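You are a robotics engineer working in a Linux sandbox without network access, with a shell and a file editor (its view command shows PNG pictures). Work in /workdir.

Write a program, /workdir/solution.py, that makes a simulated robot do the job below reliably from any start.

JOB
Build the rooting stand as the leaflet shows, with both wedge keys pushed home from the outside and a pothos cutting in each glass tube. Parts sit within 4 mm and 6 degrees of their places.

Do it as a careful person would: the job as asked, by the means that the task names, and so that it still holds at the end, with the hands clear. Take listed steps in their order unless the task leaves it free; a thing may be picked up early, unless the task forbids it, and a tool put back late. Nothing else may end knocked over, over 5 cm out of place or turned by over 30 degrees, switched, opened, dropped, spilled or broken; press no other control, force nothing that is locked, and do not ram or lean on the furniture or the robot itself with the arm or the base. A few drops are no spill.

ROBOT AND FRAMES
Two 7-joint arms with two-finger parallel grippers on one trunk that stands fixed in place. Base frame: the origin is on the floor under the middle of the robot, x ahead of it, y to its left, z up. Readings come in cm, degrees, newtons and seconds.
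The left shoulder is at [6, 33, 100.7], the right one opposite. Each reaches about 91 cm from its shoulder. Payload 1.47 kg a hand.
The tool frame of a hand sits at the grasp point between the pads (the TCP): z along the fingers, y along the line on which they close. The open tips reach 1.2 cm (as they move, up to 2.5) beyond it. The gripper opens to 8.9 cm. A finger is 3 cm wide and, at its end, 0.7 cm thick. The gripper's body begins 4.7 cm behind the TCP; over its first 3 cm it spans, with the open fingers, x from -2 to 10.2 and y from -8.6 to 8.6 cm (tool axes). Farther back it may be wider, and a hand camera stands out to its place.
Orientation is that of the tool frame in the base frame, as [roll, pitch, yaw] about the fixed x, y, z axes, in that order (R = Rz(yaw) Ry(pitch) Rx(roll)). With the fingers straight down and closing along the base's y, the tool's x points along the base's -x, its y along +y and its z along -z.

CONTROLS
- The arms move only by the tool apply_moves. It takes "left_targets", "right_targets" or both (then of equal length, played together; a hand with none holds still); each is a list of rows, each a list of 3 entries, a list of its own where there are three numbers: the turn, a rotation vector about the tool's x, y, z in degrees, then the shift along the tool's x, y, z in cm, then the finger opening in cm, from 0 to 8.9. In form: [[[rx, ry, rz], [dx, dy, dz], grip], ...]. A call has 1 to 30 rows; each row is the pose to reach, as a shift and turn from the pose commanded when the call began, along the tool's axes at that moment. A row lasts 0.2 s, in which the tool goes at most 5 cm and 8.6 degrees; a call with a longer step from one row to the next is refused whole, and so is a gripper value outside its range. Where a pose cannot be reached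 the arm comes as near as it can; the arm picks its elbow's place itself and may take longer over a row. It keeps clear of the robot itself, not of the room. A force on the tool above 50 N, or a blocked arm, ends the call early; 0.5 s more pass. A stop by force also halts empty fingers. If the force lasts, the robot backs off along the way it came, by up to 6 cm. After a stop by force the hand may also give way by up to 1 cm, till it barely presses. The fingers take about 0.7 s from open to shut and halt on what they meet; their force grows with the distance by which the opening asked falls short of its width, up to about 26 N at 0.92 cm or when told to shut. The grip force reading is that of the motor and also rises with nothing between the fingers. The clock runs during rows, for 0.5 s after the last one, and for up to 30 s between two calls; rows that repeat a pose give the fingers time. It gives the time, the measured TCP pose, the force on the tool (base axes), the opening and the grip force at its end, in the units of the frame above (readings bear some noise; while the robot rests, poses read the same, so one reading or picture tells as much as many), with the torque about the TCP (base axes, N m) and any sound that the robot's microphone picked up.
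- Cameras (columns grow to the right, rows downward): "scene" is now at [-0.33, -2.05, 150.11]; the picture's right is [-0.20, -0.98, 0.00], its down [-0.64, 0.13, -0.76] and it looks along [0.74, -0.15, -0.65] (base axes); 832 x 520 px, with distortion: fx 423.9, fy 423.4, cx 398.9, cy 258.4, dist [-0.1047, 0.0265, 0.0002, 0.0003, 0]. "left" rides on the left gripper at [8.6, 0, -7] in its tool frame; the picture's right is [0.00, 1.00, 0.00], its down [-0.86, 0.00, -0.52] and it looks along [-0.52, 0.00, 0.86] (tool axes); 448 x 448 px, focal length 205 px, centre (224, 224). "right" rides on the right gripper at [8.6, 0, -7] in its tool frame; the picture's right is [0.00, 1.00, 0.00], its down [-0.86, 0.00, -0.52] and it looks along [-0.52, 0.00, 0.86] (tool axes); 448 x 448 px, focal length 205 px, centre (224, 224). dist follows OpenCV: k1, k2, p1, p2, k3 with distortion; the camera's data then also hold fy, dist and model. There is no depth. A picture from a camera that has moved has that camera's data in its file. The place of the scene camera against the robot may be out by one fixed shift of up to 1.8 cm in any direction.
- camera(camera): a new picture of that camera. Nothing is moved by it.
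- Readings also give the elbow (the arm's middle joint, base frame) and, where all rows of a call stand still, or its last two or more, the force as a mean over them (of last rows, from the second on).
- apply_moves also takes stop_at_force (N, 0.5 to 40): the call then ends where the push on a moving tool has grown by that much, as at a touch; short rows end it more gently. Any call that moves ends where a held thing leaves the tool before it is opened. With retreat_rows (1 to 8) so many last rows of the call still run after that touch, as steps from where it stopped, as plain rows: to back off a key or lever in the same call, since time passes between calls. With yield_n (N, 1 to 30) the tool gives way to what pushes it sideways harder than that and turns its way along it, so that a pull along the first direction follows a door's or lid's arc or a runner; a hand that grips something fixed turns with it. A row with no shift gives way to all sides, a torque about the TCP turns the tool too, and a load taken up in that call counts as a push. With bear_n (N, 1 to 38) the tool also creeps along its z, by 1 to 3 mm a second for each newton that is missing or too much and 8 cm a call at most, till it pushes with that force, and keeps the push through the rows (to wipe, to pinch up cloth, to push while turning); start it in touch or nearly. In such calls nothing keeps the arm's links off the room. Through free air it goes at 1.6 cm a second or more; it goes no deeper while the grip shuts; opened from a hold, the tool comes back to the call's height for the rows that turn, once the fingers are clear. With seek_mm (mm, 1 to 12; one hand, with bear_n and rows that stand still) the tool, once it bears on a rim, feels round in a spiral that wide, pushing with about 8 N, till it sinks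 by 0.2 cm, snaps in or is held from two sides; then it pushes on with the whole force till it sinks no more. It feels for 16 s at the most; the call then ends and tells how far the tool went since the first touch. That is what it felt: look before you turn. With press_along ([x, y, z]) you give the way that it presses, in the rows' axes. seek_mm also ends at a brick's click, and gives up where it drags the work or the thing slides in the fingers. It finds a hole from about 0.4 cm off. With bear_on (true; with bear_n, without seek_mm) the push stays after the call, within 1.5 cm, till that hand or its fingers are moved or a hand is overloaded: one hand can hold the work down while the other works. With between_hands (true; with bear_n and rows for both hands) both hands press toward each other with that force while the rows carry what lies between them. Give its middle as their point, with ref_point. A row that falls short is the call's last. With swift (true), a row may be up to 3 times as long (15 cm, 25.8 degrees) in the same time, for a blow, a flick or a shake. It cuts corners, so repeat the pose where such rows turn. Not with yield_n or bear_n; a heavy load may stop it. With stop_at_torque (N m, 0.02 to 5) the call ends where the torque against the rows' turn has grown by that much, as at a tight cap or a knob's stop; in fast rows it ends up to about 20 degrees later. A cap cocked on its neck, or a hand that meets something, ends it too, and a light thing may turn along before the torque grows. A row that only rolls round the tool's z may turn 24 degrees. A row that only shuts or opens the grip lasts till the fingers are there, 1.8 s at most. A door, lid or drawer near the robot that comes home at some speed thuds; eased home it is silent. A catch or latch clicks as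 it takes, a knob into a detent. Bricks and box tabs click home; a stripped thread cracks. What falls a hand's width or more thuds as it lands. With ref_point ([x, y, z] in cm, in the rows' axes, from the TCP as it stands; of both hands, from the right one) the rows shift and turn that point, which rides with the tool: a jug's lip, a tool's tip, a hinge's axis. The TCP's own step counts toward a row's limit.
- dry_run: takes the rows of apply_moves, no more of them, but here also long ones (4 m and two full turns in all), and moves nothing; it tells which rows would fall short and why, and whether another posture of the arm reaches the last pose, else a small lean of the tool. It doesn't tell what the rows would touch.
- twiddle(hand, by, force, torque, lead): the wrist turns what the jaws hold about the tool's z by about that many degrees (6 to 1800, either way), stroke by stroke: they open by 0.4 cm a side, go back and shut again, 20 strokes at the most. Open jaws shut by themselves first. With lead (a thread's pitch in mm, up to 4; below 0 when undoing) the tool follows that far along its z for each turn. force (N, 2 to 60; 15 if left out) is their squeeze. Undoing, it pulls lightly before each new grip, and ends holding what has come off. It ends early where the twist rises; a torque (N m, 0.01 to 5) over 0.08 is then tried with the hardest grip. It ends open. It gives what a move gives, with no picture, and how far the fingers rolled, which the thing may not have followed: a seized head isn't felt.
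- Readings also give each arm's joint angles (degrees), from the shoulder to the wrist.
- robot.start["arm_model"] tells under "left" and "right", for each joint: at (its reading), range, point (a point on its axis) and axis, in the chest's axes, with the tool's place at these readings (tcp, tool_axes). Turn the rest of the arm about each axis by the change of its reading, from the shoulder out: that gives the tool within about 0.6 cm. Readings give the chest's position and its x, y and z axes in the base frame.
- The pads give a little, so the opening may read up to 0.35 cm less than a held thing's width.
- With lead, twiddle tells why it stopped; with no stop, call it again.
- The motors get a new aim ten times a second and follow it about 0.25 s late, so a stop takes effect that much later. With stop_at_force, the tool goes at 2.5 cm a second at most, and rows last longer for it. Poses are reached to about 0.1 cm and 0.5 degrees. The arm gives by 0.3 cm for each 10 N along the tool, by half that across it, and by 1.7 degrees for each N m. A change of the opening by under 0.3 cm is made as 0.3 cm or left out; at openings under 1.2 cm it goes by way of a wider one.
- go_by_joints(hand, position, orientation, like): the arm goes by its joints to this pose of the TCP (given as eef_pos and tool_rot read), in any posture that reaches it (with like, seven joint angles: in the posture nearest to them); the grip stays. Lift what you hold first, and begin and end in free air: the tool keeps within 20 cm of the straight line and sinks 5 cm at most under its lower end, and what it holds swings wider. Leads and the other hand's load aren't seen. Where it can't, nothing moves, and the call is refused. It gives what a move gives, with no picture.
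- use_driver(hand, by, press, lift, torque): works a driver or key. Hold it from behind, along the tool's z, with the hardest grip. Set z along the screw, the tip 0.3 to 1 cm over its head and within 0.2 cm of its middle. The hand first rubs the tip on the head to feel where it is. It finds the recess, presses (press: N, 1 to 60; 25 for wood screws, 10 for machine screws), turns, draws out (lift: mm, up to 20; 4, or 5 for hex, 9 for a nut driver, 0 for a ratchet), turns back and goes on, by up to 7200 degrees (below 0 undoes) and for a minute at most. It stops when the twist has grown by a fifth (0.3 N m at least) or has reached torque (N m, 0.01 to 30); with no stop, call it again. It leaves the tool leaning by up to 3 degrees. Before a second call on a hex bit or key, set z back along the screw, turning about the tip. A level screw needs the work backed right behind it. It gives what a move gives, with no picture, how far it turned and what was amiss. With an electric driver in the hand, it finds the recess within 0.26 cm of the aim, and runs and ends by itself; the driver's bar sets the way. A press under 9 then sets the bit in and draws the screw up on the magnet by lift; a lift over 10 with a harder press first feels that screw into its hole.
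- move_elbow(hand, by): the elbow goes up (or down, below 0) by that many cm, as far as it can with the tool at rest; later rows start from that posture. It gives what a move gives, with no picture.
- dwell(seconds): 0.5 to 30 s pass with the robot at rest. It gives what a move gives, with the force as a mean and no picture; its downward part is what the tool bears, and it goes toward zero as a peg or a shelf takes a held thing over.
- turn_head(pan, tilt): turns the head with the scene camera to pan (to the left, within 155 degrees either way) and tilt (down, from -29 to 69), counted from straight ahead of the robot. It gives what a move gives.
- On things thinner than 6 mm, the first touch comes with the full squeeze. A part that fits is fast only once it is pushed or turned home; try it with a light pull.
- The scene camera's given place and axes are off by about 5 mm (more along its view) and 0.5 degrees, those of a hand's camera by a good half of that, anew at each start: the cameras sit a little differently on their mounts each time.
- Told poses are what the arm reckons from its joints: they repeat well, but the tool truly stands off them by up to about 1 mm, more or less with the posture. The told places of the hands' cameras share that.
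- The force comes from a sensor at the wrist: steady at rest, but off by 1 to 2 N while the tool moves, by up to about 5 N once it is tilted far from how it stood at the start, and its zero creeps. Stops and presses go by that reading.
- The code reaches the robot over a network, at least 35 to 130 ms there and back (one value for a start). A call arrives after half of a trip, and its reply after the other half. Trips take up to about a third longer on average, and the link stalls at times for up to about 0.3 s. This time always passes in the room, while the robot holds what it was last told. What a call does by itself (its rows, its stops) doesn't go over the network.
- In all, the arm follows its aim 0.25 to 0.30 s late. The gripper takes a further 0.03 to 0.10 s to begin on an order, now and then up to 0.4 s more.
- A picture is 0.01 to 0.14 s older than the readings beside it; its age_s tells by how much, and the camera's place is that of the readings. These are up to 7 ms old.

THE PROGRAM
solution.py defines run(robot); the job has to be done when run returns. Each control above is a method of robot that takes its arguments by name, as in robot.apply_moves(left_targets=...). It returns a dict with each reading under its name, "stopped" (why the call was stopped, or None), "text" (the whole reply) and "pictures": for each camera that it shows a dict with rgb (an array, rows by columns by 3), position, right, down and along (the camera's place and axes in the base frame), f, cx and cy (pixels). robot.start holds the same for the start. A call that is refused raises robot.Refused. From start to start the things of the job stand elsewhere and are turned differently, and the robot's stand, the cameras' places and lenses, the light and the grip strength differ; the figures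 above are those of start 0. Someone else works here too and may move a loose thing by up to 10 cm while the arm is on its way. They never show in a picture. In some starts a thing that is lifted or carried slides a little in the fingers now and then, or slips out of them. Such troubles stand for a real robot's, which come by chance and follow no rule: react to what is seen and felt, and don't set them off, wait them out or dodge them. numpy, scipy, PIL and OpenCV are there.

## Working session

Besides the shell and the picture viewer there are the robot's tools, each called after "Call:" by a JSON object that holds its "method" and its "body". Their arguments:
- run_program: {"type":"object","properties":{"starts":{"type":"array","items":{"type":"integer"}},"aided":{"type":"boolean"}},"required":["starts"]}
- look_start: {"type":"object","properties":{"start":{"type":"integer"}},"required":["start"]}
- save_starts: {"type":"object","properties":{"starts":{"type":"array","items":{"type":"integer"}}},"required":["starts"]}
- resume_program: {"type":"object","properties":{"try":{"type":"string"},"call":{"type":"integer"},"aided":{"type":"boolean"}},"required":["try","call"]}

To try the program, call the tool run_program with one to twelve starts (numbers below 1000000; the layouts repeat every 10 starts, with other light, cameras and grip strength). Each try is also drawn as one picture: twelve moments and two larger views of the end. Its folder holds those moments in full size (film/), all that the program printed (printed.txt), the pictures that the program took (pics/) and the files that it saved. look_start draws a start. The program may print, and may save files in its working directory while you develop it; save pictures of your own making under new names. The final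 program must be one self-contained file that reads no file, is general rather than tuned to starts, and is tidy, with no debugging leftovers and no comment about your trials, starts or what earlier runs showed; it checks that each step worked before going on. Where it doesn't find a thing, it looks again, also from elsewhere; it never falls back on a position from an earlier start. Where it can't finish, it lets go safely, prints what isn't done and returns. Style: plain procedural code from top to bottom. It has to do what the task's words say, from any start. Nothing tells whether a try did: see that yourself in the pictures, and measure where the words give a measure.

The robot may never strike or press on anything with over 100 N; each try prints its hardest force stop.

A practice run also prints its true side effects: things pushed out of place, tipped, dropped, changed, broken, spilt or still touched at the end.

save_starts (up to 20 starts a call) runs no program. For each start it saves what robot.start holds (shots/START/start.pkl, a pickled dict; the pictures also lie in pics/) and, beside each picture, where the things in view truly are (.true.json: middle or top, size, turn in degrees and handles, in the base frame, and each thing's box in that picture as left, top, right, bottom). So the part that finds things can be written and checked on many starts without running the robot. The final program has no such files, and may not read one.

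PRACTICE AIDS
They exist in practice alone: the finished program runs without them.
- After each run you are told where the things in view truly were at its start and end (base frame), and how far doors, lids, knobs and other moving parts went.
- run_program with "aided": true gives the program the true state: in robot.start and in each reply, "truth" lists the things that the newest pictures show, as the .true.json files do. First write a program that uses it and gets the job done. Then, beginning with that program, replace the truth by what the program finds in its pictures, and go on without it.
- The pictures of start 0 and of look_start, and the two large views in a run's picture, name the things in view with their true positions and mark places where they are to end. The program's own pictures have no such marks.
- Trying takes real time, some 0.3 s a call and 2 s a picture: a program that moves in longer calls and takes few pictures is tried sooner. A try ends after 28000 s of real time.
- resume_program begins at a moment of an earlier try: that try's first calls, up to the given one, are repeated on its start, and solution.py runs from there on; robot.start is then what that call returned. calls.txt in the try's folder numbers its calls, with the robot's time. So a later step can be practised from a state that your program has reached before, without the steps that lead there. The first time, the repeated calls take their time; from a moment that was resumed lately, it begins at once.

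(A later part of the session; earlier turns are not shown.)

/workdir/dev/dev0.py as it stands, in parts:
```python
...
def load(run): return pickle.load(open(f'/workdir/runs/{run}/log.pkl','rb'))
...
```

```bash
cd /workdir && cat src/g_job.py src/z_debug.py
```

```text
# ---------------------------------------------------------------- fitting the parts

FOOT = BASE_TOP - TENON     # the height of an upright's foot over the base's
DECK = FOOT + LONG_STEP + RAIL
TUBE_FOOT = 0.8
TAPS = [(0, 0), (-1, 0), (1, 0), (0, 1), (0, -1), (-1, 1), (1, -1), (-1, -1), (1, 1), (-2, 0), (2, 0), (0, 2), (0, -2)]


def seat(name, x, z, yaw=0):
    """A part's pose in the stand, turned end for end if that is nearer to how it is now."""
    T = pose("base") @ flat(x, 0, z, yaw)
    return T if T[:3, 0] @ pose(name)[:3, 0] > 0 else T @ flat(0, 0, 0, 180)


def present(name, place):
    """Carries the held part to a place by the stand, and looks at both from there."""
    for _ in range(3):
        carry(name, place())
        views = [picture(THINGS[name]["hand"])]
        if still_there("base", views):
            measure_held(name, views)
            return
        find_again("base")
    raise Trouble("the stand does not show where it should")


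def insert(name, goal, entries, spread=0.08, push=5.0, short=0.0):
    """Lowers the held part into its seat. Where it lands on the rim of an opening, it tries a little to the side."""
    for height in entries:
        for tap in TAPS:
            aside = shifted(goal, spread * np.r_[tap, 0])
            bring(name, shifted(aside, (height + 0.4) * UP), step=0.4, stop_at_force=4)
            bring(name, shifted(aside, (height - 0.55) * UP), step=0.12, stop_at_force=2.5)
            dbg('      tap', name, height, tap, _f(pose(name)[:3, 3] - goal[:3, 3]), _f(turn_of(pose(name)[:3, :3] @ goal[:3, :3].T)))  # DEBUG
            if pose(name)[2, 3] < goal[2, 3] + height - 0.35:
                goal = aside
                break
        else:
            raise Trouble(f"the {name} does not go in")
    bring(name, shifted(goal, (short + 0.5) * UP), step=0.4, stop_at_force=push)
    bring(name, shifted(goal, (short or -0.6) * UP), step=0.1, stop_at_force=push)
    dbg('      end', name, _f(pose(name)[:3, 3] - goal[:3, 3]), _f(turn_of(pose(name)[:3, :3] @ goal[:3, :3].T)))  # DEBUG
    if pose(name)[2, 3] > goal[2, 3] + short + 0.45:
        raise Trouble(f"the {name} does not go all the way in")


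def sits(name, goal, views):
    """Tells whether a part shows in its seat. If it shows higher up, it is given that pose."""
    THINGS[name]["on"], trials = "base", []
    put(name, goal)
    if not still_there("base", views):
        return False
    goal = pose(name)
    for height in (0, 0.8, 1.6, 2.4):
        put(name, shifted(goal, height * UP))
        fit(views, {name: SEATED * (2, 2, 2, 1, 1, 1)})
        trials.append((match(name) - 0.05 * (height > 0), pose(name)))
    score, T = max(trials, key=lambda trial: trial[0])
    dbg('   sits', name, _f([t[0] for t in trials]), _f(T[:3, 3] - goal[:3, 3]))  # DEBUG
    high = T[2, 3] > goal[2, 3] + 0.4
    THINGS[name]["lost"] = score < FOUND
    put(name, T if high else goal)
    return score >= FOUND and not high


def leave(name, goal):
    """Lets go of a part in the stand and sees that it sits, if need be from other places too."""
    hand, local = let_go(name, "base"), inverse(pose("base")) @ goal
    for azimuth in (None, 0, 35):
        if azimuth is not None:
            top = apply(pose("base") @ local, THINGS[name]["shape"]["level"] * UP)
            go(hand, viewpoint(hand, top, 24, azimuth * (1 if hand == "right" else -1), 65))
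        if sits(name, pose("base") @ local, [picture(hand)]):
            return
    raise Trouble(f"the {name} does not sit in its place")


def shift_aside(name, place):
    if place is None:
        raise Trouble(f"there is no room on the table for the {name}")
    options = {"wide": rail_by_middle, "long": rail_by_end, "key": key_by_head}[name.split()[0]]
    take(name, options, lambda: [place])
    set_down(name, place)


def fit_upright(name, x):
    take(name, upright_by_top, lambda: [seat(name, x, FOOT + h) for h in (0, 3)])
    present(name, lambda: seat(name, x, FOOT + TENON + 1.3))
    insert(name, seat(name, x, FOOT), [TENON])
    leave(name, seat(name, x, FOOT))


def fit_rail(name, step):
    over = FOOT + UPRIGHT_TOP + 1.0
    take(name, rail_by_middle, lambda: [seat(name, 0, z) for z in (FOOT + step, over)])
    present(name, lambda: shifted(seat(name, 0, over), (-5, 0, 0)))
    bring(name, seat(name, 0, over))
    insert(name, seat(name, 0, FOOT + step), [z - step for z in (UPRIGHT_TOP, LONG_STEP) if z > step])
    leave(name, seat(name, 0, FOOT + step))


def upright_at(side):
    return max(("upright 1", "upright 2"), key=lambda name: side * pose(name)[1, 3])


def key_seat(side, out=0.0, up=0.0):
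    """A key's pose in the upright on one side, drawn out and raised by so much."""
    hole = apply(pose(upright_at(side)), (0, 0, LONG_STEP + RAIL))
    return frame(hole, pose("base")[:3, :3]) @ flat(side * (0.6 - KEY_HEAD + out), 0, up, 90 - 90 * side)


def look_at_upright(side, views):
    if not still_there("base", views):
        raise Trouble("the stand does not show where it should")
    fit(views, {upright_at(side): SEATED})


def start_key(name, side):
    """Lays the key on the long rail, outside the upright, and slides its tongue halfway into the hole."""
    hand = HANDS[side < 0]
    options, goals = lambda name: key_by_head(name, [hand]), lambda: [key_seat(side), key_seat(side, 4.5, 1.2)]
    for _ in range(3):
        if not THINGS[name]["hand"] and best_option(name, options(name), goals()) is None:
            now = heading(pose(name)[:3, 0])
            yaw = now + np.clip(wrap(heading(key_seat(side)[:3, 0]) - now), -90, 90)
            shift_aside(name, free_place(name, pose("base")[:2, 3] - (14, 0), 0.3, [yaw]))
    take(name, options, goals)
    present(name, lambda: key_seat(side, 4.5, 1.2))
    bring(name, key_seat(side, 2.9, 1.2), key_seat(side, 2.9, 0.7))
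    look_at_upright(side, [picture(hand)])
    bring(name, key_seat(side, 2.9, -0.5), step=0.08, stop_at_force=1.5)
    up = (inverse(key_seat(side)) @ pose(name))[2, 3] + 0.1
    dbg('      touch', name, _f((inverse(key_seat(side)) @ pose(name))[:3, 3]))  # DEBUG
    for aside in (0, 0.09, -0.09, 0.18, -0.18):
        start, end = (key_seat(side, out, up) @ frame((0, aside, 0)) for out in (2.9, 1.1))
        bring(name, shifted(start, 0.3 * UP), start, step=0.3)
        before = force(hand)
        stopped = bring(name, end, step=0.15, stop_at_force=2)
        dbg('      end', name, aside, _f((inverse(key_seat(side)) @ pose(name))[:3, 3]), _f(force(hand) - before))  # DEBUG
        if not stopped and (force(hand) - before) @ end[:3, 0] < 0.9:
            let_go(name, "base")
            return
        bring(name, start, step=0.5)
    raise Trouble(f"the {name} does not go into its hole")


def key_gap(name, side, views):
    """How far the key's head stands off its upright."""
    trials = []
    for out in np.arange(0, 3.0, 0.4):
        put(name, key_seat(side, out))
        fit(views, {name: np.array([0.3, 0.08, 0.02, 0.1, 0.1, 2.0])})
        trials.append((match(name), pose(name)))
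    score, T = max(trials, key=lambda trial: trial[0])
    put(name, T)
    dbg('      gap', name, _f([t[0] for t in trials]), THINGS[name]['count'], _f((inverse(key_seat(side)) @ T)[:3, 3]))  # DEBUG
    if score < FOUND:
        raise Trouble(f"the {name} does not show on the rail")
    return max(0.0, (inverse(key_seat(side)) @ T)[0, 3])


def press_key(name, side):
    """Pinches the key's head and the upright together, which drives the wedge home without pushing the stand."""
    hand, home = HANDS[side < 0], 1.2 + 2 - KEY_HEAD

    def pinch():
        point = apply(key_seat(side), (2 - home / 2, -0.75 * side, 0.85))
        return fingers_at(point, along(pose("base"), -90) + 90, 15, home)

    make_room(hand)
    go(hand, drawn_back(pinch(), 5))
    grip(hand, 6.0)
    views = [picture(hand)]
    look_at_upright(side, views)
    out = key_gap(name, side, views)
    grip(hand, home + 2 * out + 0.8)
    move(hand, pinch(), stop_at_force=4)
    grip(hand, home + out + 0.3)
    width = grip(hand, 0)
    grip(hand, width + 0.9)
    move(hand, drawn_back(S["aim"][hand], 5))
    views = [picture(hand)]
    look_at_upright(side, views)
    if key_gap(name, side, views) > 0.3 or abs(width - home) > 0.2:
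        raise Trouble(f"the {name} is not home")


def fit_tube(name, x):
    options = lambda name: round_by_side(name, TUBE_TOP - 2.0, 2.66, 1.8, (50, 55, 60, 65, 45, 40))
    take(name, options, lambda: [seat(name, x, z, 90) for z in (DECK + 1.5, 2.4)], rise=3.4)
    present(name, lambda: seat(name, x, DECK + 1.2, 90))
    goal = seat(name, x, TUBE_FOOT, 90)
    corner = apply(tool_for(name, goal), (-1.5, 0, tip_reach(2.66)))[2] - pose("base")[2, 3] - DECK
    short = max(0.0, (0.8 if abs(x) > 5 else 0.25) - corner)
    insert(name, goal, [z - TUBE_FOOT - 0.5 for z in (DECK, FOOT + WIDE_STEP + RAIL)], short=short)
    leave(name, goal)


def fit_cutting(name, x):
    top = TUBE_FOOT + TUBE_TOP
    options = lambda name: round_by_side(name, 0.15, 3.2, 2.5, (55, 60, 65, 50, 45))
    take(name, options, lambda: [seat(name, x, z, 90) for z in (top + STEM + 1.5, top)], rise=STEM + 1)
    present(name, lambda: seat(name, x, top + STEM + 1.2, 90))
    insert(name, seat(name, x, top, 90), [STEM, PLUG], spread=0.15, push=2.5)
    leave(name, seat(name, x, top, 90))


def recover(name):
    """Finds a part that has slipped out of the fingers."""
    thing = THINGS[name]
    if thing.get("lost") and "origin" in thing:
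        thing["on"], thing["T"] = thing["origin"]
        if thing["on"] is None:
            find_again(name)
        thing["lost"] = False


def attempt(step, name, *arguments):
    for _ in range(5):
        try:
            recover(name)
            return step(name, *arguments)
        except Trouble as trouble:
            print(trouble)
            dbg('TROUBLE', trouble)  # DEBUG
    raise Trouble(f"the {name} is not in its place")


def run(robot):
    begin(robot)
    survey()
    for name, place in moves_for_long_rail():
        attempt(shift_aside, name, place)
    for name, x in zip(sorted(("upright 1", "upright 2"), key=lambda name: pose(name)[1, 3]), (-SLOT, SLOT)):
        attempt(fit_upright, name, x)
    attempt(fit_rail, "wide rail", WIDE_STEP)
    attempt(fit_rail, "long rail", LONG_STEP)
    for name, side in zip(sorted(("key 1", "key 2"), key=lambda name: pose(name)[1, 0]), (-1, 1)):
        attempt(start_key, name, side)
        attempt(press_key, name, side)
    for kind, step in (("tube", fit_tube), ("cutting", fit_cutting)):
        for name, x in zip(sorted((f"{kind} {k}" for k in (1, 2, 3, 4)), key=lambda name: pose(name)[0, 3]), HOLES[::-1]):
            attempt(step, name, x)
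    for azimuth, tilt in ((0, 75), (30, 45)):
        go("right", viewpoint("right", apply(pose("base"), (0, 0, 13)), 24, azimuth, tilt))
        picture("right")
    park("right")


# ---- DEBUG ONLY
import pickle, traceback
LOG = []
_DBG = open('dbg.txt', 'w')
def dbg(*a): print(*a, file=_DBG, flush=True)
_picture, _move, _travel, _grip = picture, move, travel, grip
def _now(): return '%6.1f' % S['last']['time']
class _Spy:
    def __init__(self, robot): self._r = robot; self.n = 0; self.reply = None
    def __getattr__(self, k):
        a = getattr(self._r, k)
        if k in ('start', 'Refused') or not callable(a): return a
        def call(*p, **kw):
            self.n += 1; self.reply = a(*p, **kw); return self.reply
        return call
def _tag(): return '#%d %s' % (S['robot'].n, _now())
def picture(camera):
    v = _picture(camera); reply = S['robot'].reply
    LOG.append(dict(name='%03d' % len(LOG), cam=camera, pic=reply['pictures'][camera], truth=reply.get('truth'), read={k: x for k, x in S['last'].items() if k not in ('pictures', 'truth')},
                    things={n: {k: x for k, x in t.items() if k != 'shape'} for n, t in THINGS.items()}, mount={c: m.copy() for c, m in S['mount'].items()}, camera=S['camera'], table=S['table'], call=S['robot'].n,
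                    state=__import__("copy").deepcopy({k: x for k, x in S.items() if k not in ("robot", "last")})))
    v['name'] = LOG[-1]['name']
    dbg(_tag(), 'pic', camera, LOG[-1]['name'])
    return v
def _sound():
    return [l for l in S['last']['text'].split('\n') if not l.startswith(('time', 'left_', 'right_', 'chest', 'head', 'truth', 'left joints', 'right joints')) and 'joints allow' not in l and l.strip()] or ''
def _f(a, n=2): return '[' + ' '.join(('%.*f' % (n, x)) for x in a) + ']'
def _report(kind, hand, goal, r):
    e = tool_pose(hand); L = S['last']
    dbg(_tag(), kind, hand[0], _f(goal[:3, 3]), 'e', _f(e[:3, 3] - goal[:3, 3]), _f(turn_of(e[:3, :3] @ goal[:3, :3].T), 1), 'F', _f(L[hand + '_ft_force'], 1), _f(L[hand + '_ft_torque']), 'w', L[hand + '_grip_width'], _f(L[hand + '_joint angles'], 0) if kind == 'travel' or r else '', 'elb', int(L[hand + '_elbow'][2]), r or '', _sound() if not r else '')
    return r
def move(hand, *goals, **k): return _report('move', hand, goals[-1], _move(hand, *goals, **k))
def travel(hand, goal): return _report('travel', hand, goal, _travel(hand, goal))
def grip(hand, width):
    r = _grip(hand, width); dbg(_tag(), 'grip', hand[0], round(width, 2), '->', r, S['last'][hand + '_finger_force'], _f(S['last'][hand + '_ft_force'], 1), _sound()); return r
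_run = run
def run(robot):
    np.set_printoptions(suppress=True, linewidth=200)
    try: _run(_Spy(robot))
    except BaseException: dbg(traceback.format_exc()); print(traceback.format_exc()[-600:])
    finally: pickle.dump(LOG, open('log.pkl', 'wb'))
def resume(robot, run, k):
    l = pickle.load(open(f'/workdir/runs/{run}/log.pkl', 'rb'))[k]
    S.clear(); THINGS.clear(); S.update(l['state']); S.update(robot=robot, last=robot.start, mount=l['mount'])
    if 'arm_model' not in robot.start: robot.start.update({k: v for k, v in pickle.load(open('/workdir/shots/0/start.pkl', 'rb')).items() if k not in robot.start})
    for k2, v in l['read'].items(): robot.start.setdefault(k2, v)
    S['aim'] = {h: tool_pose(h) for h in HANDS}; S['grip'] = dict(S['grip'])
    for n, t in l['things'].items(): add(n, t['T']).update(t)
```

```bash
cd /workdir; cat dev/dev0.py dev/see.py dev/events.py dev/tr.py dev/t4.py; ls runs/014_start42 runs/014_start42/* | head -60
```

```text
import pickle, sys, time
def dbg(*a): pass
for f in ('a_base','b_shapes','c_vision','d_motion','e_find','f_handle'):
    exec(open(f'/workdir/src/{f}.py').read())
HAND_CAMERA = frame((8.65, 0, -7.0), turn((0, -31.1, 0)) @ turn((0, 0, 90)))
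def reset():
    THINGS.clear(); S.update(mount={c:np.zeros(6) for c in HANDS},camera={c:HAND_CAMERA for c in HANDS},table=74.0)
reset()
np.set_printoptions(suppress=True,linewidth=170,precision=2)
def load(run): return pickle.load(open(f'/workdir/runs/{run}/log.pkl','rb'))
def view_of(l):
    S['last']=l['read']; shot=l['pic']
    return dict(hand=l['cam'], image=shot["rgb"].astype(np.float32), f=shot["f"], wobble=np.zeros(6), centre=np.array([shot["cx"], shot["cy"]]) - 0.5,
                tool={h: tool_pose(h) for h in HANDS}, width={h: opening(h) for h in HANDS}, name=l['name'], truth=l.get('truth'))
def views_of(run,names=None,cam=None):
    return [view_of(l) for l in load(run) if l['cam']!='scene' and (names is None or l['name'] in names) and (cam is None or l['cam']==cam)]
def restore(l):
    """State as it was when picture l was taken."""
    THINGS.clear()
    for n,t in l['things'].items(): add(n,t['T']).update({k:x for k,x in t.items() if k!='shape'})
    S['mount']={c:m.copy() for c,m in l['mount'].items()}; S['camera']=l.get('camera',S['camera']); S['table']=l.get('table',74.)
    return view_of(l)
def draw(view,names=None,scale=2):
    im=cv2.resize(view['image'].astype(np.uint8)[:,:,::-1],None,fx=scale,fy=scale,interpolation=cv2.INTER_CUBIC)
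    for n in names or THINGS:
        t=THINGS[n]; p,w,tr=visible_edges(view,t)
        if len(p)==0: continue
        l,px,nn,sl=edge_geometry(view,t,p,w)
        o,c=nearest_edges(view,px,nn,1.5)
        for q,oo,cc in zip(px,o,c):
            cv2.circle(im,tuple(np.round(((q+.5)*scale-.5)*16).astype(int)),12,(0,255,0) if abs(oo)<.7 and cc>2 else (0,0,255),-1,cv2.LINE_AA,4)
    cv2.putText(im,view.get('name',''),(4,16),0,.5,(0,255,255),1)
    return im
def tile(ims,cols,out='/workdir/view/m.png'):
    ims=list(ims)
    while len(ims)%cols: ims.append(ims[0]*0)
    cv2.imwrite(out,np.vstack([np.hstack(ims[k:k+cols]) for k in range(0,len(ims),cols)]))
def show(n):
    t=THINGS[n]; T=t['T']; return '%s p %s yaw %.2f lean %s match %.2f n %d'%(n,T[:3,3].round(2),heading(T[:3,0]),np.degrees(T[:2,2]).round(2),t['match'],t['count'])
def truth_of(run):
    out={}
    for l in load(run):
        for t in l['truth'] or []: out[(t['name'],tuple(t['centre']))]=t
    return list(out.values())
TRUE={'base':'stand base','wide rail':'wide rail','long rail':'long rail','block':'slotted block','tube holder':'tube holder','cutting holder':'cutting holder','key':'wedge key','upright':'stepped upright','tube':'glass tube','cutting':'pothos cutting'}
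def error(n,truth):
    T=THINGS[n]['T']; kind=n.rstrip(' 1234')
    c=[t for t in truth if t['name']==TRUE[kind]]
    t=min(c,key=lambda t:np.linalg.norm(np.array(t['centre'][:2])-T[:2,3]))
    yaw=t['yaw']+(90 if 'holder' in n else 0)
    return np.r_[T[:2,3]-t['centre'][:2],T[2,3]-t['foot_top_z'][0],wrap(heading(T[:3,0])-yaw,360 if kind=='key' else 180)]
def make(name):
    far=flat(0,0,-100,0); add(name,far)
    if name=='block':
        for k in (1,2): add(f'upright {k}',far@flat((k-1.5)*5.6,0,.3,0),name)
    if name=='tube holder':
        for k,x in enumerate(RACK_HOLES): add(f'tube {k+1}',far@flat(x,0,.6,0),name)
    if name=='cutting holder':
        for k,x in enumerate(RACK_HOLES): add(f'cutting {k+1}',far@flat(x,0,7.4,0),name)
def goodness(V,names):
    s=n=0
    for v in V:
        for nm in names:
            t=THINGS[nm]; p,w,tr=visible_edges(v,t)
            if len(p)<3: continue
            l,px,nn,sl=edge_geometry(v,t,p,w); o,c=nearest_edges(v,px,nn,1.5)
            s+=(np.exp(-(o/.6)**2)*np.clip((c-1.5)/4,0,1)).sum(); n+=len(p)
    return s/n
# usage: see.py run scale cols pic[:x0,y0,x1,y1][r] ...   (r = raw, no overlay); state is that of the next picture where there is one
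exec(open('/workdir/dev/dev0.py').read())
L=load(sys.argv[1]); sc=float(sys.argv[2]); ims=[]
for a in sys.argv[4:]:
    raw=a.endswith('r'); a=a.rstrip('r'); k,*c=a.split(':'); v=restore(L[int(k)])
    if raw: THINGS.clear()
    im=draw(v,scale=sc)
    x0,y0,x1,y1=[int(int(q)*sc) for q in (c[0].split(',') if c else (0,0,448,390))]
    im=im[y0:y1,x0:x1].copy(); cv2.putText(im,k,(4,16),0,.5,(0,255,255),1); ims.append(im)
H=max(i.shape[0] for i in ims);W=max(i.shape[1] for i in ims)
tile([np.pad(i,((0,H-i.shape[0]),(0,W-i.shape[1]),(0,0))) for i in ims],int(sys.argv[3]))
# usage: events.py run...   jumps of table things between pictures (from truth), with what was held
import pickle, sys, glob, numpy as np
for run in sys.argv[1:]:
  for d in sorted(glob.glob(f'/workdir/runs/{run}*')):
    try: L=pickle.load(open(d+'/log.pkl','rb'))
    except Exception as e: continue
    seen={}; out=[]; heldever=set()
    for l in L:
        for n,t in (l.get('things') or {}).items():
            if t.get('hand'): heldever.add(n.rstrip(' 1234'))
        for t in l.get('truth') or []:
            n=t['name']; c=np.array(t['centre'])
            multi={'wedge key':2,'stepped upright':2,'glass tube':4,'pothos cutting':4}.get(n,1)
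            lst=seen.setdefault(n,[])
            dd=[np.linalg.norm(c-x) for x in lst]
            if dd and min(dd)<0.6: continue
            if len(lst)>=multi and not any(h.split()[-1] in n and h.split()[0] in n for h in heldever):
                out.append((l['name'],n,c.round(1).tolist(),round(min(dd),1)))
            lst.append(c)
    print(d.split('/')[-1],len(L),out[:8])
# usage: tr.py run first last name...   truth per picture
import pickle, sys
L=pickle.load(open(f'/workdir/runs/{sys.argv[1]}/log.pkl','rb'))
for l in L[int(sys.argv[2]):int(sys.argv[3])+1]:
    print(l['name'],l['cam'][0],'t=%.0f'%l['read']['time'],' | '.join('%s %s %.0f%s'%(t['name'].split()[-1],[round(x,1) for x in t['centre']],t['yaw'],''.join(' %s=%s'%(k,v) for k,v in t.items() if k in('tilt','lean','tipped'))) for t in l['truth'] or [] if any(a in t['name'] for a in sys.argv[4:])))
exec(open('/workdir/dev/dev0.py').read()); exec(open('/workdir/src/g_job.py').read())
import copy
for run in sys.argv[1:]:
    L=load(run); l=[l for l in L if l['things'].get('long rail',{}).get('on')=='base'][0]
    v=restore(l); S.update({k:x for k,x in l['state'].items()})
    for name, side in zip(sorted(("key 1", "key 2"), key=lambda name: pose(name)[1, 0]), (-1, 1)):
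        t=time.time(); hand=HANDS[side<0]
        goals=[key_seat(side), key_seat(side, 4.5, 1.2)]
        for k in range(3):
            w=best_option(name,key_by_head(name,[hand]),goals)
            if w: print(run,name,side,'direct',k,'cost %.2f'%w['cost'],'%.1fs'%(time.time()-t)); break
            now = heading(pose(name)[:3, 0]); yaw = now + np.clip(wrap(heading(key_seat(side)[:3, 0]) - now), -90, 90)
            pl=free_place(name, pose("base")[:2, 3] - (14, 0), 0.3, [yaw]); w=best_option(name,key_by_head(name),[pl])
            print('   stage',pose(name)[:2,3],int(now),pl[:2,3],int(yaw),w and (w['hand'],round(w['cost'],2)))
            if not w: break
            put(name,pl)
        put(name,key_seat(side))
runs/014_start42/calls.txt
runs/014_start42/dbg.txt
runs/014_start42/film.png
runs/014_start42/log.pkl
runs/014_start42/printed.txt
runs/014_start42/solution.py

runs/014_start42:
calls.txt
dbg.txt
film
film.png
log.pkl
pics
printed.txt
solution.py

runs/014_start42/film:
00_0s.png
01_11s.png
02_23s.png
03_37s.png
04_49s.png
05_62s.png
06_82s.png
07_95s.png
08_108s.png
09_122s.png
10_136s.png
11_144s.png

runs/014_start42/pics:
000_left.json
000_left.png
000_right.json
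000_right.png
000_scene.json
000_scene.png
007_right.json
007_right.png
010_right.json
010_right.png
012_right.json
012_right.png
018_left.json
018_left.png
022_left.json
022_left.png
025_left.json
025_left.png
031_left.json
031_left.png
036_left.json
036_left.png
042_left.json
042_left.png
046_left.json
046_left.png
050_left.json
050_left.png
```

View /workdir/start0/pics/000_scene.png

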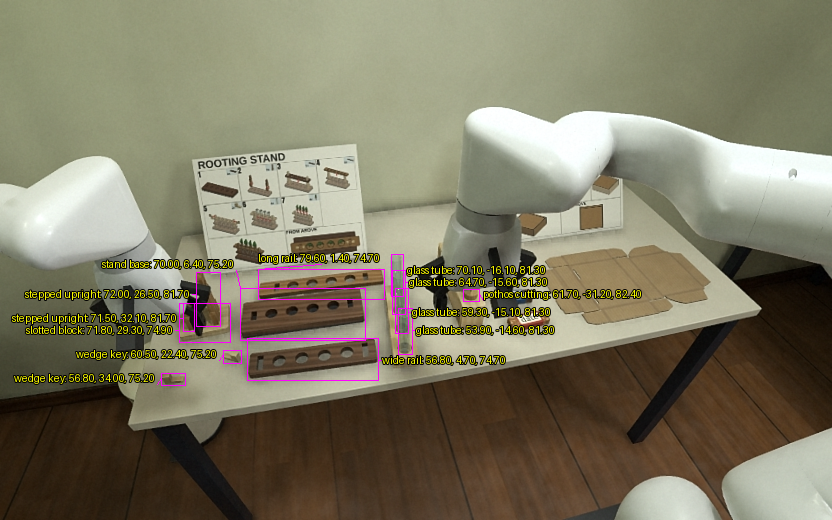

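```bash
cd /workdir && cat dev/lay.py; python3 - <<'E'
import json,glob
for s in range(10):
    seen={}
    for f in sorted(glob.glob(f'shots/{s}/pics/*.true.json')):
        d=json.load(open(f))
        L=d if isinstance(d,list) else d.get('things',d)
        for t in L:
            seen[(t['name'],tuple(t['centre']))]=t
    print(s,' | '.join('%s %.0f,%.0f/%.0f'%(t['name'].replace('stand ','').replace('slotted ','').replace('wedge ',''),*t['centre'][:2],t['yaw']) for k,t in sorted(seen.items()) if not any(a in t['name'] for a in ('glass','pothos','upright'))))
E
```

```text
import json,glob
for s in range(10):
    T={}
    for f in glob.glob(f'/workdir/shots/{s}/pics/*.true.json')+glob.glob(f'/workdir/shots/{s+10}/pics/*.true.json'):
        d=json.load(open(f)); d=d if isinstance(d,list) else d.get('things',d)
        for t in d: T[(t['name'],round(t['centre'][0]),round(t['centre'][1]))]=t
    o=[]
    for k,t in sorted(T.items()):
        if k[0] in('wedge key','stand base','cutting holder','tube holder','slotted block'): o.append('%s(%d,%d,%d)'%(k[0].split()[0][:4],k[1],k[2],t['yaw']))
    c=[k for k in T if k[0]=='pothos cutting']; u=[k for k in T if k[0]=='glass tube']
    print(s,' '.join(o),'cut',min(c)[1:] if c else'',max(c)[1:] if c else'','tub',min(u)[1:],max(u)[1:])
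0 long rail 80,1/-92 | block 72,29/-85 | base 70,6/-91 | key 57,34/88 | key 60,22/-118 | wide rail 57,5/-92Traceback (most recent call last):
  File "<stdin>", line 9, in <module>
  File "<stdin>", line 9, in <genexpr>
KeyError: 'yaw'
```

```bash
cd /workdir && cut -c1-230 runs/014_start46/dbg.txt | head -70
```

```text
#1    0.8 move l [36.42 14.28 109.73] e [0.00 0.00 0.00] [0.0 0.0 0.0] F [-0.1 0.0 0.1] [0.00 -0.02 0.00] w 8.87  elb 129  
#2    1.6 move r [40.88 -21.63 109.25] e [0.00 0.00 0.00] [0.0 0.0 0.0] F [0.0 0.1 0.0] [-0.01 0.00 0.00] w 8.87  elb 127  
#3    5.1 travel l [47.00 36.00 103.00] e [0.00 0.02 -0.02] [0.0 0.2 0.0] F [-0.2 0.3 0.1] [-0.03 -0.03 0.02] w 8.87 [-1 -35 -4 150 1 34 -5] elb 127  
#4    5.9 grip r 8.9 -> 8.87 0.1 [0.2 0.6 0.1] 
#5    9.8 travel r [53.22 -30.05 98.50] e [0.03 -0.04 0.03] [0.2 -0.1 0.1] F [0.5 0.3 0.0] [-0.03 0.06 -0.03] w 8.87 [5 -18 -1 145 -5 22 8] elb 130  
#6    9.8 pic right 000
#7   11.9 travel r [62.36 -21.03 98.50] e [-0.09 -0.17 0.02] [-0.0 -0.0 -0.1] F [0.1 0.2 0.2] [-0.02 0.02 -0.02] w 8.87 [12 2 -1 125 4 23 -7] elb 129  
#8   11.9 pic right 001
#9   14.9 travel r [60.45 -5.45 97.50] e [-0.07 -0.01 0.04] [0.1 0.2 -0.1] F [0.2 0.0 0.4] [-0.03 0.02 -0.01] w 8.87 [17 12 4 109 32 40 -65] elb 128  
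#10   14.9 pic right 002
#11   17.0 travel r [47.00 -36.00 103.00] e [-0.04 -0.02 -0.03] [0.1 -0.2 -0.0] F [0.4 0.5 0.4] [-0.06 0.08 -0.05] w 8.87 [-2 -35 -3 150 1 34 -6] elb 127  
#12   17.8 grip l 8.9 -> 8.87 0.1 [-0.2 0.0 0.1] 
#13   19.9 travel l [54.10 27.95 98.00] e [0.01 0.00 -0.02] [-0.1 -0.0 0.0] F [-0.2 0.1 0.1] [-0.01 -0.03 0.03] w 8.87 [4 -15 2 143 -7 21 13] elb 130  
#14   21.6 move l [54.10 27.95 96.55] e [-0.01 -0.05 -0.01] [-0.1 -0.0 0.0] F [0.0 0.1 0.0] [-0.01 0.00 0.02] w 8.87  elb 130  
#15   21.6 pic left 003
#16   22.5 move l [54.10 27.95 98.00] e [-0.03 -0.06 0.00] [-0.1 -0.0 0.0] F [-0.2 0.0 -0.2] [0.00 -0.05 0.03] w 8.87  elb 130  
#17   23.8 travel l [59.22 6.96 97.55] e [-0.02 -0.13 -0.02] [0.1 0.1 -0.2] F [-0.2 -0.1 0.3] [0.00 -0.02 0.04] w 8.87 [21 6 6 120 -16 24 25] elb 129  
#18   23.8 pic left 004
#19   25.8 travel l [64.83 23.72 98.00] e [0.06 0.02 -0.02] [-0.1 -0.1 -0.0] F [-0.1 -0.2 -0.1] [0.04 -0.04 0.04] w 8.87 [21 11 -6 109 -33 44 71] elb 128  
#20   26.6 move l [64.83 23.72 95.55] e [-0.02 -0.03 0.01] [-0.0 -0.1 -0.1] F [0.1 -0.2 0.1] [0.02 0.00 0.06] w 8.87  elb 128  
#21   26.6 pic left 005
#22   31.1 move l [64.83 23.72 98.27] e [-0.00 -0.01 0.00] [-0.1 -0.0 -0.1] F [-0.2 -0.1 0.0] [0.02 -0.03 0.04] w 8.87  elb 128  
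#23   34.9 travel l [67.56 10.63 98.27] e [0.06 0.03 -0.02] [0.1 0.2 0.1] F [-0.4 0.1 0.1] [0.00 -0.04 0.03] w 8.87 [7 24 7 90 29 52 -72] elb 125  
#24   36.3 move l [67.56 10.63 88.75] e [0.01 0.00 0.02] [0.1 0.0 -0.0] F [-0.3 0.1 0.3] [0.00 -0.02 0.03] w 8.87  elb 123  
#25   36.3 pic left 006
#26   37.9 move l [67.56 10.63 98.27] e [-0.02 0.02 0.06] [0.1 -0.0 0.1] F [-0.3 0.1 0.4] [0.02 -0.02 0.03] w 8.87  elb 125  
#27   42.4 travel l [60.02 5.35 98.27] e [-0.05 -0.03 -0.04] [0.2 0.0 0.0] F [0.0 0.1 0.0] [0.00 -0.02 0.05] w 8.87 [39 9 -4 118 -79 36 107] elb 128  
#28   44.1 move l [60.02 5.35 85.99] e [0.06 -0.01 0.02] [0.2 0.0 0.0] F [-0.2 0.1 -0.1] [0.00 -0.05 0.05] w 8.87  elb 125  
#29   44.1 pic left 007
   option wide rail left az -96 tilt 10 worth 0.19 cost 0.10
#30   48.4 move l [60.02 5.35 98.35] e [-0.06 0.02 0.02] [0.3 0.1 0.0] F [-0.1 0.2 -0.1] [-0.01 -0.05 0.03] w 8.87  elb 128  
#31   52.8 travel l [57.78 4.40 98.35] e [0.02 -0.01 0.03] [0.0 0.1 0.3] F [-0.3 -0.1 0.2] [0.02 -0.03 0.00] w 8.87 [22 21 4 89 9 68 -73] elb 126  
#32   54.8 move l [57.78 4.40 83.67] e [-0.05 -0.05 -0.04] [0.0 0.2 0.2] F [-0.3 0.2 0.0] [-0.01 -0.02 0.00] w 8.87  elb 123  
#33   54.8 pic left 008
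   there? wide rail 0.93 0.93 276 1 [-0.06 -0.17  0.08] -0.01
#34   56.1 grip l 6.3 -> 6.27 0.1 [-0.3 -0.2 0.1] 
#35   57.1 move l [57.65 3.54 79.74] e [-0.04 -0.02 -0.03] [0.0 0.2 -0.2] F [-0.3 -0.1 0.0] [0.01 -0.04 0.01] w 6.27  elb 122  
#36   58.9 move l [57.59 3.02 76.79] e [-0.01 -0.05 0.04] [0.0 0.2 -0.2] F [-0.2 0.1 0.2] [0.00 -0.03 0.00] w 6.27  elb 120  
#37   58.9 pic left 009
   there? wide rail 0.90 0.90 206 1 [-0.02  0.05  0.09] 0.00
#38   60.6 grip l 0.0 -> 5.59 28.0 [-0.6 0.1 0.8] 
#39   61.8 move l [57.59 3.00 79.33] e [0.04 -0.02 0.00] [0.0 0.1 -0.0] F [-0.3 -0.1 -1.0] [0.01 -0.04 0.00] w 5.59  elb 121  
#40   61.8 pic left 010
   held wide rail [0.90 0.84 0.82 0.06 0.13 0.06 0.07 0.06] 272 [-0.03 -0.01 -0.00] [-0.02 0.04 0.18]
#41   63.6 move l [62.23 4.38 78.73] e [0.01 0.03 0.03] [0.0 -0.0 -0.0] F [-0.2 0.0 -1.1] [0.00 -0.02 0.01] w 5.59  elb 119  
#42   63.6 pic left 011
   held wide rail [0.93 0.86 0.84 0.16 0.11 0.06 0.03 0.06] 262 [0.00 0.00 0.00] [-0.02 0.05 0.02]
#43   64.5 move l [62.23 4.37 77.33] e [0.02 0.02 0.03] [-0.0 -0.1 0.0] F [0.0 -0.1 -0.7] [0.03 0.01 0.00] w 5.59  elb 119  
#44   66.5 move l [62.23 4.37 76.63] e [-0.00 0.02 0.21] [-0.1 -0.1 -0.0] F [-0.1 0.0 0.4] [-0.16 -0.03 0.05] w 5.59 [23 42 2 92 11 42 -71] elb 118 stopped in row 5 (left hand): the force on the tool changed by as much as was aske
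#45   67.6 grip l 6.3 -> 6.32 0.1 [-1.3 -0.1 -0.3] 
#46   69.2 move l [62.17 5.60 83.73] e [-0.02 0.06 -0.05] [0.0 0.0 0.0] F [-0.6 0.1 -0.1] [0.01 -0.08 0.01] w 6.32  elb 121  
#47   69.2 pic left 012
   there? wide rail 0.90 0.90 276 1 [0.01 0.   0.06] -0.05
   option long rail left az -1 tilt 45 worth 1.15 cost 0.05
#48   71.1 move l [62.17 5.60 98.35] e [0.02 -0.01 -0.04] [0.0 0.0 0.0] F [-0.3 -0.2 -0.1] [0.03 -0.05 0.00] w 6.32  elb 124  
#49   74.0 travel l [76.50 17.96 98.35] e [0.02 0.03 0.01] [0.0 0.3 0.0] F [-0.3 0.1 0.1] [0.00 -0.06 0.04] w 6.32 [20 26 -10 100 -22 12 32] elb 124  
#50   76.0 move l [76.50 17.96 82.20] e [-0.01 -0.08 0.01] [0.0 0.1 -0.1] F [-0.2 -0.2 0.1] [0.02 -0.03 0.07] w 6.32  elb 118  
#51   76.0 pic left 013
   there? long rail 0.94 0.94 189 1 [-0.09  0.    0.13] -0.04
#52   77.3 grip l 4.35 -> 4.32 0.0 [-0.1 0.0 0.0] 
#53   78.3 move l [79.25 17.92 79.36] e [0.05 0.03 0.02] [0.0 0.1 0.1] F [0.0 0.4 0.2] [-0.04 -0.03 0.02] w 4.32  elb 114  
#54   80.1 move l [81.37 17.89 77.23] e [0.05 -0.02 0.03] [0.0 0.1 0.1] F [-0.2 0.1 0.2] [-0.01 -0.04 0.04] w 4.32  elb 111  
#55   80.1 pic left 014
   there? long rail 0.91 0.91 98 1 [0.02 0.02 0.13] 0.07
#56   81.8 grip l 0.0 -> 3.76 27.2 [-0.3 -0.4 0.4] 
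#57   83.0 move l [81.40 17.87 79.76] e [0.00 0.02 -0.02] [0.2 0.1 0.0] F [-0.2 0.1 -0.9] [0.13 -0.04 0.05] w 3.76  elb 113  
#58   83.0 pic left 015
   held long rail [0.93 0.85 0.83 0.18 0.24 0.21 0.05 0.15] 114 [-0.02 -0.02 -0.02] [-0.01 0.11 -0.03]
#59   87.6 move l [52.66 17.94 79.15] e [0.05 -0.02 -0.02] [-0.1 0.1 0.0] F [-0.2 0.0 -1.0] [0.13 -0.04 0.06] w 3.76  elb 121  
#60   87.6 pic left 016
```

```bash
cd /workdir && python3 dev/lay.py; sed -n 70,140p runs/014_start46/dbg.txt | cut -c1-210; python3 dev/tr.py 014_start46 11 22 upright block base
```

```text
0 slot(72,29,-85) stan(70,6,-91) wedg(57,34,88) wedg(60,22,-118) cut (62, -31) (78, -32) tub (54, -15) (70, -16)
1 slot(73,33,-86) stan(70,2,-93) wedg(63,29,106) wedg(66,21,-114) cut (59, -27) (76, -28) tub (62, -19) (78, -18)
2 stan(70,5,-99) tube(64,-17,-77) wedg(57,27,-78) wedg(65,36,91) cut (59, -26) (75, -28) tub (56, -18) (72, -15)
3 stan(70,4,-93) tube(61,-17,-89) wedg(59,24,-83) wedg(62,36,118) cut (60, -30) (76, -31) tub (53, -17) (69, -16)
4 cutt(62,-29,-89) stan(70,4,-99) wedg(53,26,95) wedg(57,28,-118) cut (53, -30) (70, -29) tub (57, -19) (73, -18)
5 stan(70,6,-89) tube(64,-16,-104) wedg(56,27,-108) wedg(60,24,87) cut (64, -29) (80, -33) tub (56, -14) (72, -18)
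6 stan(71,7,-87) wedg(54,25,-95) wedg(63,36,55) cut (61, -31) (76, -25) tub (57, -16) (73, -17)
7 stan(71,8,-92) wedg(59,32,68) wedg(62,21,-92) cut (59, -29) (75, -29) tub (59, -18) (75, -18)
8 stan(69,2,-88) wedg(61,20,87) wedg(68,22,-73) cut (65, -28) (81, -29) tub (56, -19) (72, -19)
9 cutt(66,-27,-81) stan(72,8,-89) wedg(52,19,78) wedg(56,26,-123) cut (58, -29) (74, -26) tub (57, -14) (74, -14)
#60   87.6 pic left 016
   held long rail [0.90 0.81 0.79 0.21 0.19 0.23 0.07 0.10] 115 [-0.01 -0.00 -0.02] [-0.00 0.03 -0.05]
#61   88.5 move l [52.66 17.94 77.77] e [0.04 -0.02 -0.01] [-0.1 0.1 0.1] F [-0.3 -0.2 -1.1] [0.14 -0.05 0.07] w 3.76  elb 120  
#62   90.4 move l [52.66 17.94 77.07] e [0.04 0.01 0.12] [-0.2 0.1 0.0] F [-0.4 -0.2 0.6] [-0.07 -0.05 -0.01] w 3.76 [80 44 -54 150 -4 -34 52] elb 119 stopped in row 5 (left hand): the force on the tool changed
#63   91.4 grip l 4.35 -> 4.35 0.4 [-0.3 0.1 0.1] 
#64   93.0 move l [47.77 17.68 82.16] e [-0.02 -0.01 -0.03] [-0.1 -0.0 0.0] F [-0.2 -0.1 -0.2] [0.01 -0.06 0.06] w 4.35  elb 124  
#65   93.0 pic left 017
   there? long rail 0.96 0.96 191 1 [0.05 0.03 0.08] 0.10
   option upright 1 left az 3 tilt 40 worth 0.71 cost 0.40
#66   95.1 move l [47.77 17.68 98.35] e [-0.15 -0.12 0.01] [0.0 0.0 0.0] F [-0.1 0.2 -0.1] [-0.02 -0.05 0.04] w 4.35  elb 126  
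#67   99.0 travel l [64.95 25.96 98.35] e [0.04 -0.02 0.01] [-0.0 0.2 -0.0] F [-0.3 0.1 0.0] [-0.01 -0.06 0.04] w 4.35 [13 4 -7 126 -28 12 35] elb 129  
#68  100.2 move l [64.95 25.96 93.30] e [-0.00 -0.01 0.02] [0.1 0.2 -0.1] F [-0.4 0.2 0.2] [-0.02 -0.06 0.04] w 4.35  elb 128  
#69  100.2 pic left 018
   there? upright 1 0.56 0.13 51 17 [0.01 0.03 0.  ] 0.79
#70  101.7 grip l 3.0 -> 2.96 0.1 [-0.2 0.0 0.2] 
#71  102.9 move l [68.53 26.15 89.03] e [-0.04 -0.05 0.02] [0.0 -0.1 0.1] F [-0.4 -0.2 0.2] [-0.02 -0.05 0.03] w 2.96  elb 126  
#72  104.7 move l [70.46 26.30 86.73] e [-0.01 0.02 0.03] [0.0 -0.1 0.1] F [-0.4 -0.1 0.4] [-0.02 -0.03 0.04] w 2.96  elb 124  
#73  104.7 pic left 019
   there? upright 1 0.23 0.09 38 17 [ 0.42 -0.6   0.01] -0.22
#74  106.5 move l [65.01 25.90 93.24] e [-0.09 -0.07 -0.03] [0.0 -0.1 0.1] F [0.0 0.1 -0.3] [0.00 -0.04 0.04] w 2.96  elb 128  
   option upright 1 left az 4 tilt 40 worth 0.71 cost 0.40
#75  107.3 move l [65.01 25.89 93.24] e [0.00 -0.00 -0.01] [0.0 -0.1 0.1] F [-0.5 0.3 -0.1] [-0.03 -0.09 0.02] w 2.96  elb 128  
#76  107.3 pic left 020
   there? upright 1 0.50 0.18 51 17 [0.55 0.53 0.  ] -1.41
#77  109.0 grip l 8.9 -> 8.84 0.1 [-0.4 0.2 0.0] 
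#78  110.7 move l [54.10 27.95 96.66] e [-0.05 -0.05 -0.05] [-0.3 -0.2 -0.2] F [-0.3 0.3 0.1] [-0.04 -0.05 0.02] w 8.84  elb 130  
#79  110.7 pic left 021
#80  111.6 move l [54.10 27.95 98.29] e [-0.06 -0.03 0.06] [-0.3 -0.2 -0.1] F [-0.2 0.2 0.1] [-0.02 -0.04 0.02] w 8.84  elb 130  
#81  113.7 travel l [59.22 6.96 97.66] e [-0.03 0.16 -0.02] [0.2 -0.0 0.0] F [-0.5 0.2 0.3] [0.00 -0.05 0.03] w 8.84 [22 6 5 121 -16 24 25] elb 129  
#82  113.7 pic left 022
#83  116.5 travel l [64.83 23.72 98.29] e [-0.04 -0.08 -0.01] [0.1 0.1 0.0] F [-0.3 0.0 0.0] [0.01 -0.05 0.02] w 8.84 [22 11 -7 109 -33 44 71] elb 128  
#84  117.5 move l [64.83 23.72 95.66] e [-0.01 0.01 0.02] [0.1 0.1 0.0] F [-0.4 0.0 0.0] [0.01 -0.07 0.02] w 8.87  elb 128  
#85  117.5 pic left 023
   option upright 1 left az 3 tilt 40 worth 0.71 cost 0.40
#86  119.9 move l [65.48 26.65 93.24] e [-0.07 -0.06 0.05] [0.2 -0.1 0.0] F [-0.6 0.0 0.0] [0.00 -0.09 0.04] w 8.84  elb 128  
#87  119.9 pic left 024
   there? upright 1 0.59 0.13 51 17 [-0.05 -0.06  0.01] -0.03
#88  121.7 grip l 3.0 -> 3.04 0.0 [-0.4 0.1 0.2] 
#89  122.9 move l [68.96 26.74 89.03] e [0.01 -0.00 0.04] [0.2 -0.1 0.1] F [-0.3 0.0 0.2] [0.00 -0.05 0.05] w 3.04  elb 126  
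#90  124.7 move l [70.89 26.83 86.73] e [-0.04 -0.04 0.00] [0.2 -0.1 0.2] F [-0.4 -0.2 0.0] [-0.02 -0.06 0.03] w 3.04  elb 124  
#91  124.7 pic left 025
   there? upright 1 0.37 0.07 38 17 [0.2  0.4  0.02] 0.04
#92  126.5 move l [65.43 26.59 93.24] e [-0.02 0.03 -0.04] [0.2 -0.1 0.2] F [-0.4 0.0 -0.2] [0.02 -0.09 0.04] w 3.04  elb 128  
   option upright 1 left az 3 tilt 40 worth 0.71 cost 0.40
#93  127.4 move l [65.43 26.59 93.24] e [-0.01 -0.05 -0.05] [0.2 -0.1 0.1] F [-0.4 -0.1 -0.1] [0.01 -0.08 0.05] w 3.04  elb 128  
#94  127.4 pic left 026
   there? upright 1 0.59 0.27 54 17 [ 0.27  0.36 -0.02] -0.06
#95  128.6 grip l 3.0 -> 3.04 0.1 [-0.5 -0.2 -0.2] 
#96  129.9 move l [69.23 27.11 89.00] e [-0.03 -0.05 0.01] [0.2 -0.1 0.2] F [-0.8 0.0 0.0] [0.01 -0.11 0.05] w 3.04  elb 126  
#97  131.8 move l [71.15 27.19 86.71] e [-0.05 -0.08 -0.04] [0.2 -0.1 0.3] F [-0.5 -0.2 0.4] [-0.01 -0.07 0.03] w 3.04  elb 124  
#98  131.8 pic left 027
   there? upright 1 0.24 0.05 38 17 [ 0.32 -0.61 -0.02] -1.38
#99  133.7 move l [65.70 26.96 93.22] e [0.00 -0.04 -0.05] [0.2 -0.1 0.2] F [-0.3 0.0 0.0] [0.01 -0.06 0.04] w 3.04  elb 128  
   option upright 1 left az 2 tilt 40 worth 0.71 cost 0.40
#100  134.6 move l [65.69 26.96 93.24] e [-0.00 -0.07 0.03] [0.2 -0.1 0.2] F [-0.3 0.1 -0.1] [0.00 -0.06 0.04] w 3.04  elb 128  
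#101  134.6 pic left 028
   there? upright 1 0.54 0.20 51 17 [ 0.28  0.16 -0.06] 0.31
#102  135.8 grip l 3.0 -> 3.04 0.0 [-0.3 0.0 -0.1] 
#103  137.1 move l [69.52 27.25 88.96] e [-0.02 -0.02 -0.02] [0.2 -0.1 -0.1] F [-0.5 0.2 0.0] [-0.02 -0.07 0.03] w 3.04  elb 126  
#104  138.9 move l [71.45 27.35 86.67] e [-0.01 -0.05 0.07] [0.2 -0.2 -0.0] F [-1.0 0.2 2.2] [0.07 -0.10 0.06] w 3.04  elb 124  
#105  138.9 pic left 029
   there? upright 1 0.41 0.00 37 17 [-0.06  0.16  0.03] 0.22
#106  140.9 move l [65.99 27.08 93.18] e [-0.06 -0.05 -0.02] [0.2 -0.1 -0.1] F [-0.4 0.1 -0.1] [0.00 -0.08 0.03] w 3.04  elb 128  
TROUBLE the fingers could not be brought to the upright 1
   option upright 1 left az 3 tilt 40 worth 0.71 cost 0.40
#107  141.8 move l [65.99 27.08 93.24] e [-0.04 -0.09 -0.01] [0.2 -0.1 -0.1] F [-0.4 0.0 -0.1] [0.01 -0.07 0.05] w 3.04  elb 128  
#108  141.8 pic left 030
   there? upright 1 0.48 0.11 51 17 [ 0.06  0.13 -0.05] 0.46
#109  143.6 grip l 8.9 -> 8.87 0.1 [-0.5 -0.1 0.1] 
#110  144.9 move l [65.99 27.08 98.29] e [-0.05 -0.11 0.03] [0.2 -0.1 -0.1] F [-0.4 0.2 0.3] [-0.02 -0.05 0.03] w 8.87  elb 129  
#111  146.4 travel l [54.10 27.95 98.29] e [-0.01 -0.02 -0.01] [-0.2 0.2 0.1] F [-0.7 0.1 0.1] [-0.01 -0.10 0.02] w 8.87 [4 -15 2 143 -7 22 13] elb 130  
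011 l t=64 base [71.2, 7.3, 75.2] -87 tilt=0 | upright [71.6, 32.0, 81.7] -86 tilt=0 | upright [71.9, 26.4, 81.7] -86 tilt=0
012 l t=69 base [71.2, 7.3, 75.2] -87 tilt=0 | upright [71.6, 32.0, 81.7] -86 tilt=0 | upright [71.9, 26.4, 81.7] -86 tilt=0
013 l t=76 base [70.6, 2.6, 75.2] -86 tilt=0 | upright [71.6, 32.0, 81.7] -86 tilt=0 | upright [71.8, 27.8, 81.7] -86 tilt=12 | block [71.7, 29.2, 74.9] -86 tilt=0
014 l t=80 base [70.6, 2.6, 75.2] -86 tilt=0 | upright [71.6, 32.0, 81.7] -86 tilt=0 | upright [71.8, 27.8, 81.7] -86 tilt=12 | block [71.7, 29.2, 74.9] -86 tilt=0
015 l t=83 base [70.6, 2.6, 75.2] -86 tilt=0 | upright [71.6, 32.0, 81.7] -86 tilt=0 | upright [71.8, 27.8, 81.7] -86 tilt=12 | block [71.7, 29.2, 74.9] -86 tilt=0
016 l t=88 base [70.6, 2.6, 75.2] -86 tilt=0 | upright [71.6, 32.0, 81.7] -86 tilt=0 | upright [71.8, 27.8, 81.7] -86 tilt=12 | block [71.7, 29.2, 74.9] -86 tilt=0
017 l t=93 base [70.6, 2.6, 75.2] -86 tilt=0 | upright [71.6, 32.0, 81.7] -86 tilt=0 | upright [71.8, 27.8, 81.7] -86 tilt=12 | block [71.7, 29.2, 74.9] -86 tilt=0
018 l t=100 base [70.6, 2.6, 75.2] -86 tilt=0 | upright [71.6, 32.0, 81.7] -86 tilt=0 | upright [71.8, 27.8, 81.7] -86 tilt=12 | block [71.7, 29.2, 74.9] -86 tilt=0
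019 l t=105 base [70.6, 2.6, 75.2] -86 tilt=0 | upright [72.1, 32.6, 81.7] -87 tilt=0 | upright [72.7, 28.7, 81.8] -87 tilt=15 | block [72.3, 29.8, 74.9] -87 tilt=0
020 l t=107 base [70.6, 2.6, 75.2] -86 tilt=0 | upright [72.1, 32.6, 81.7] -87 tilt=0 | upright [72.7, 28.6, 81.8] -87 tilt=14 | block [72.3, 29.8, 74.9] -87 tilt=0
021 l t=111 base [70.6, 2.6, 75.2] -86 tilt=0 | upright [72.1, 32.6, 81.7] -87 tilt=0 | upright [72.7, 28.6, 81.8] -87 tilt=14 | block [72.3, 29.8, 74.9] -87 tilt=0
022 l t=114 base [70.6, 2.6, 75.2] -86 tilt=0 | upright [72.1, 32.6, 81.7] -87 tilt=0 | upright [72.7, 28.6, 81.8] -87 tilt=14
```

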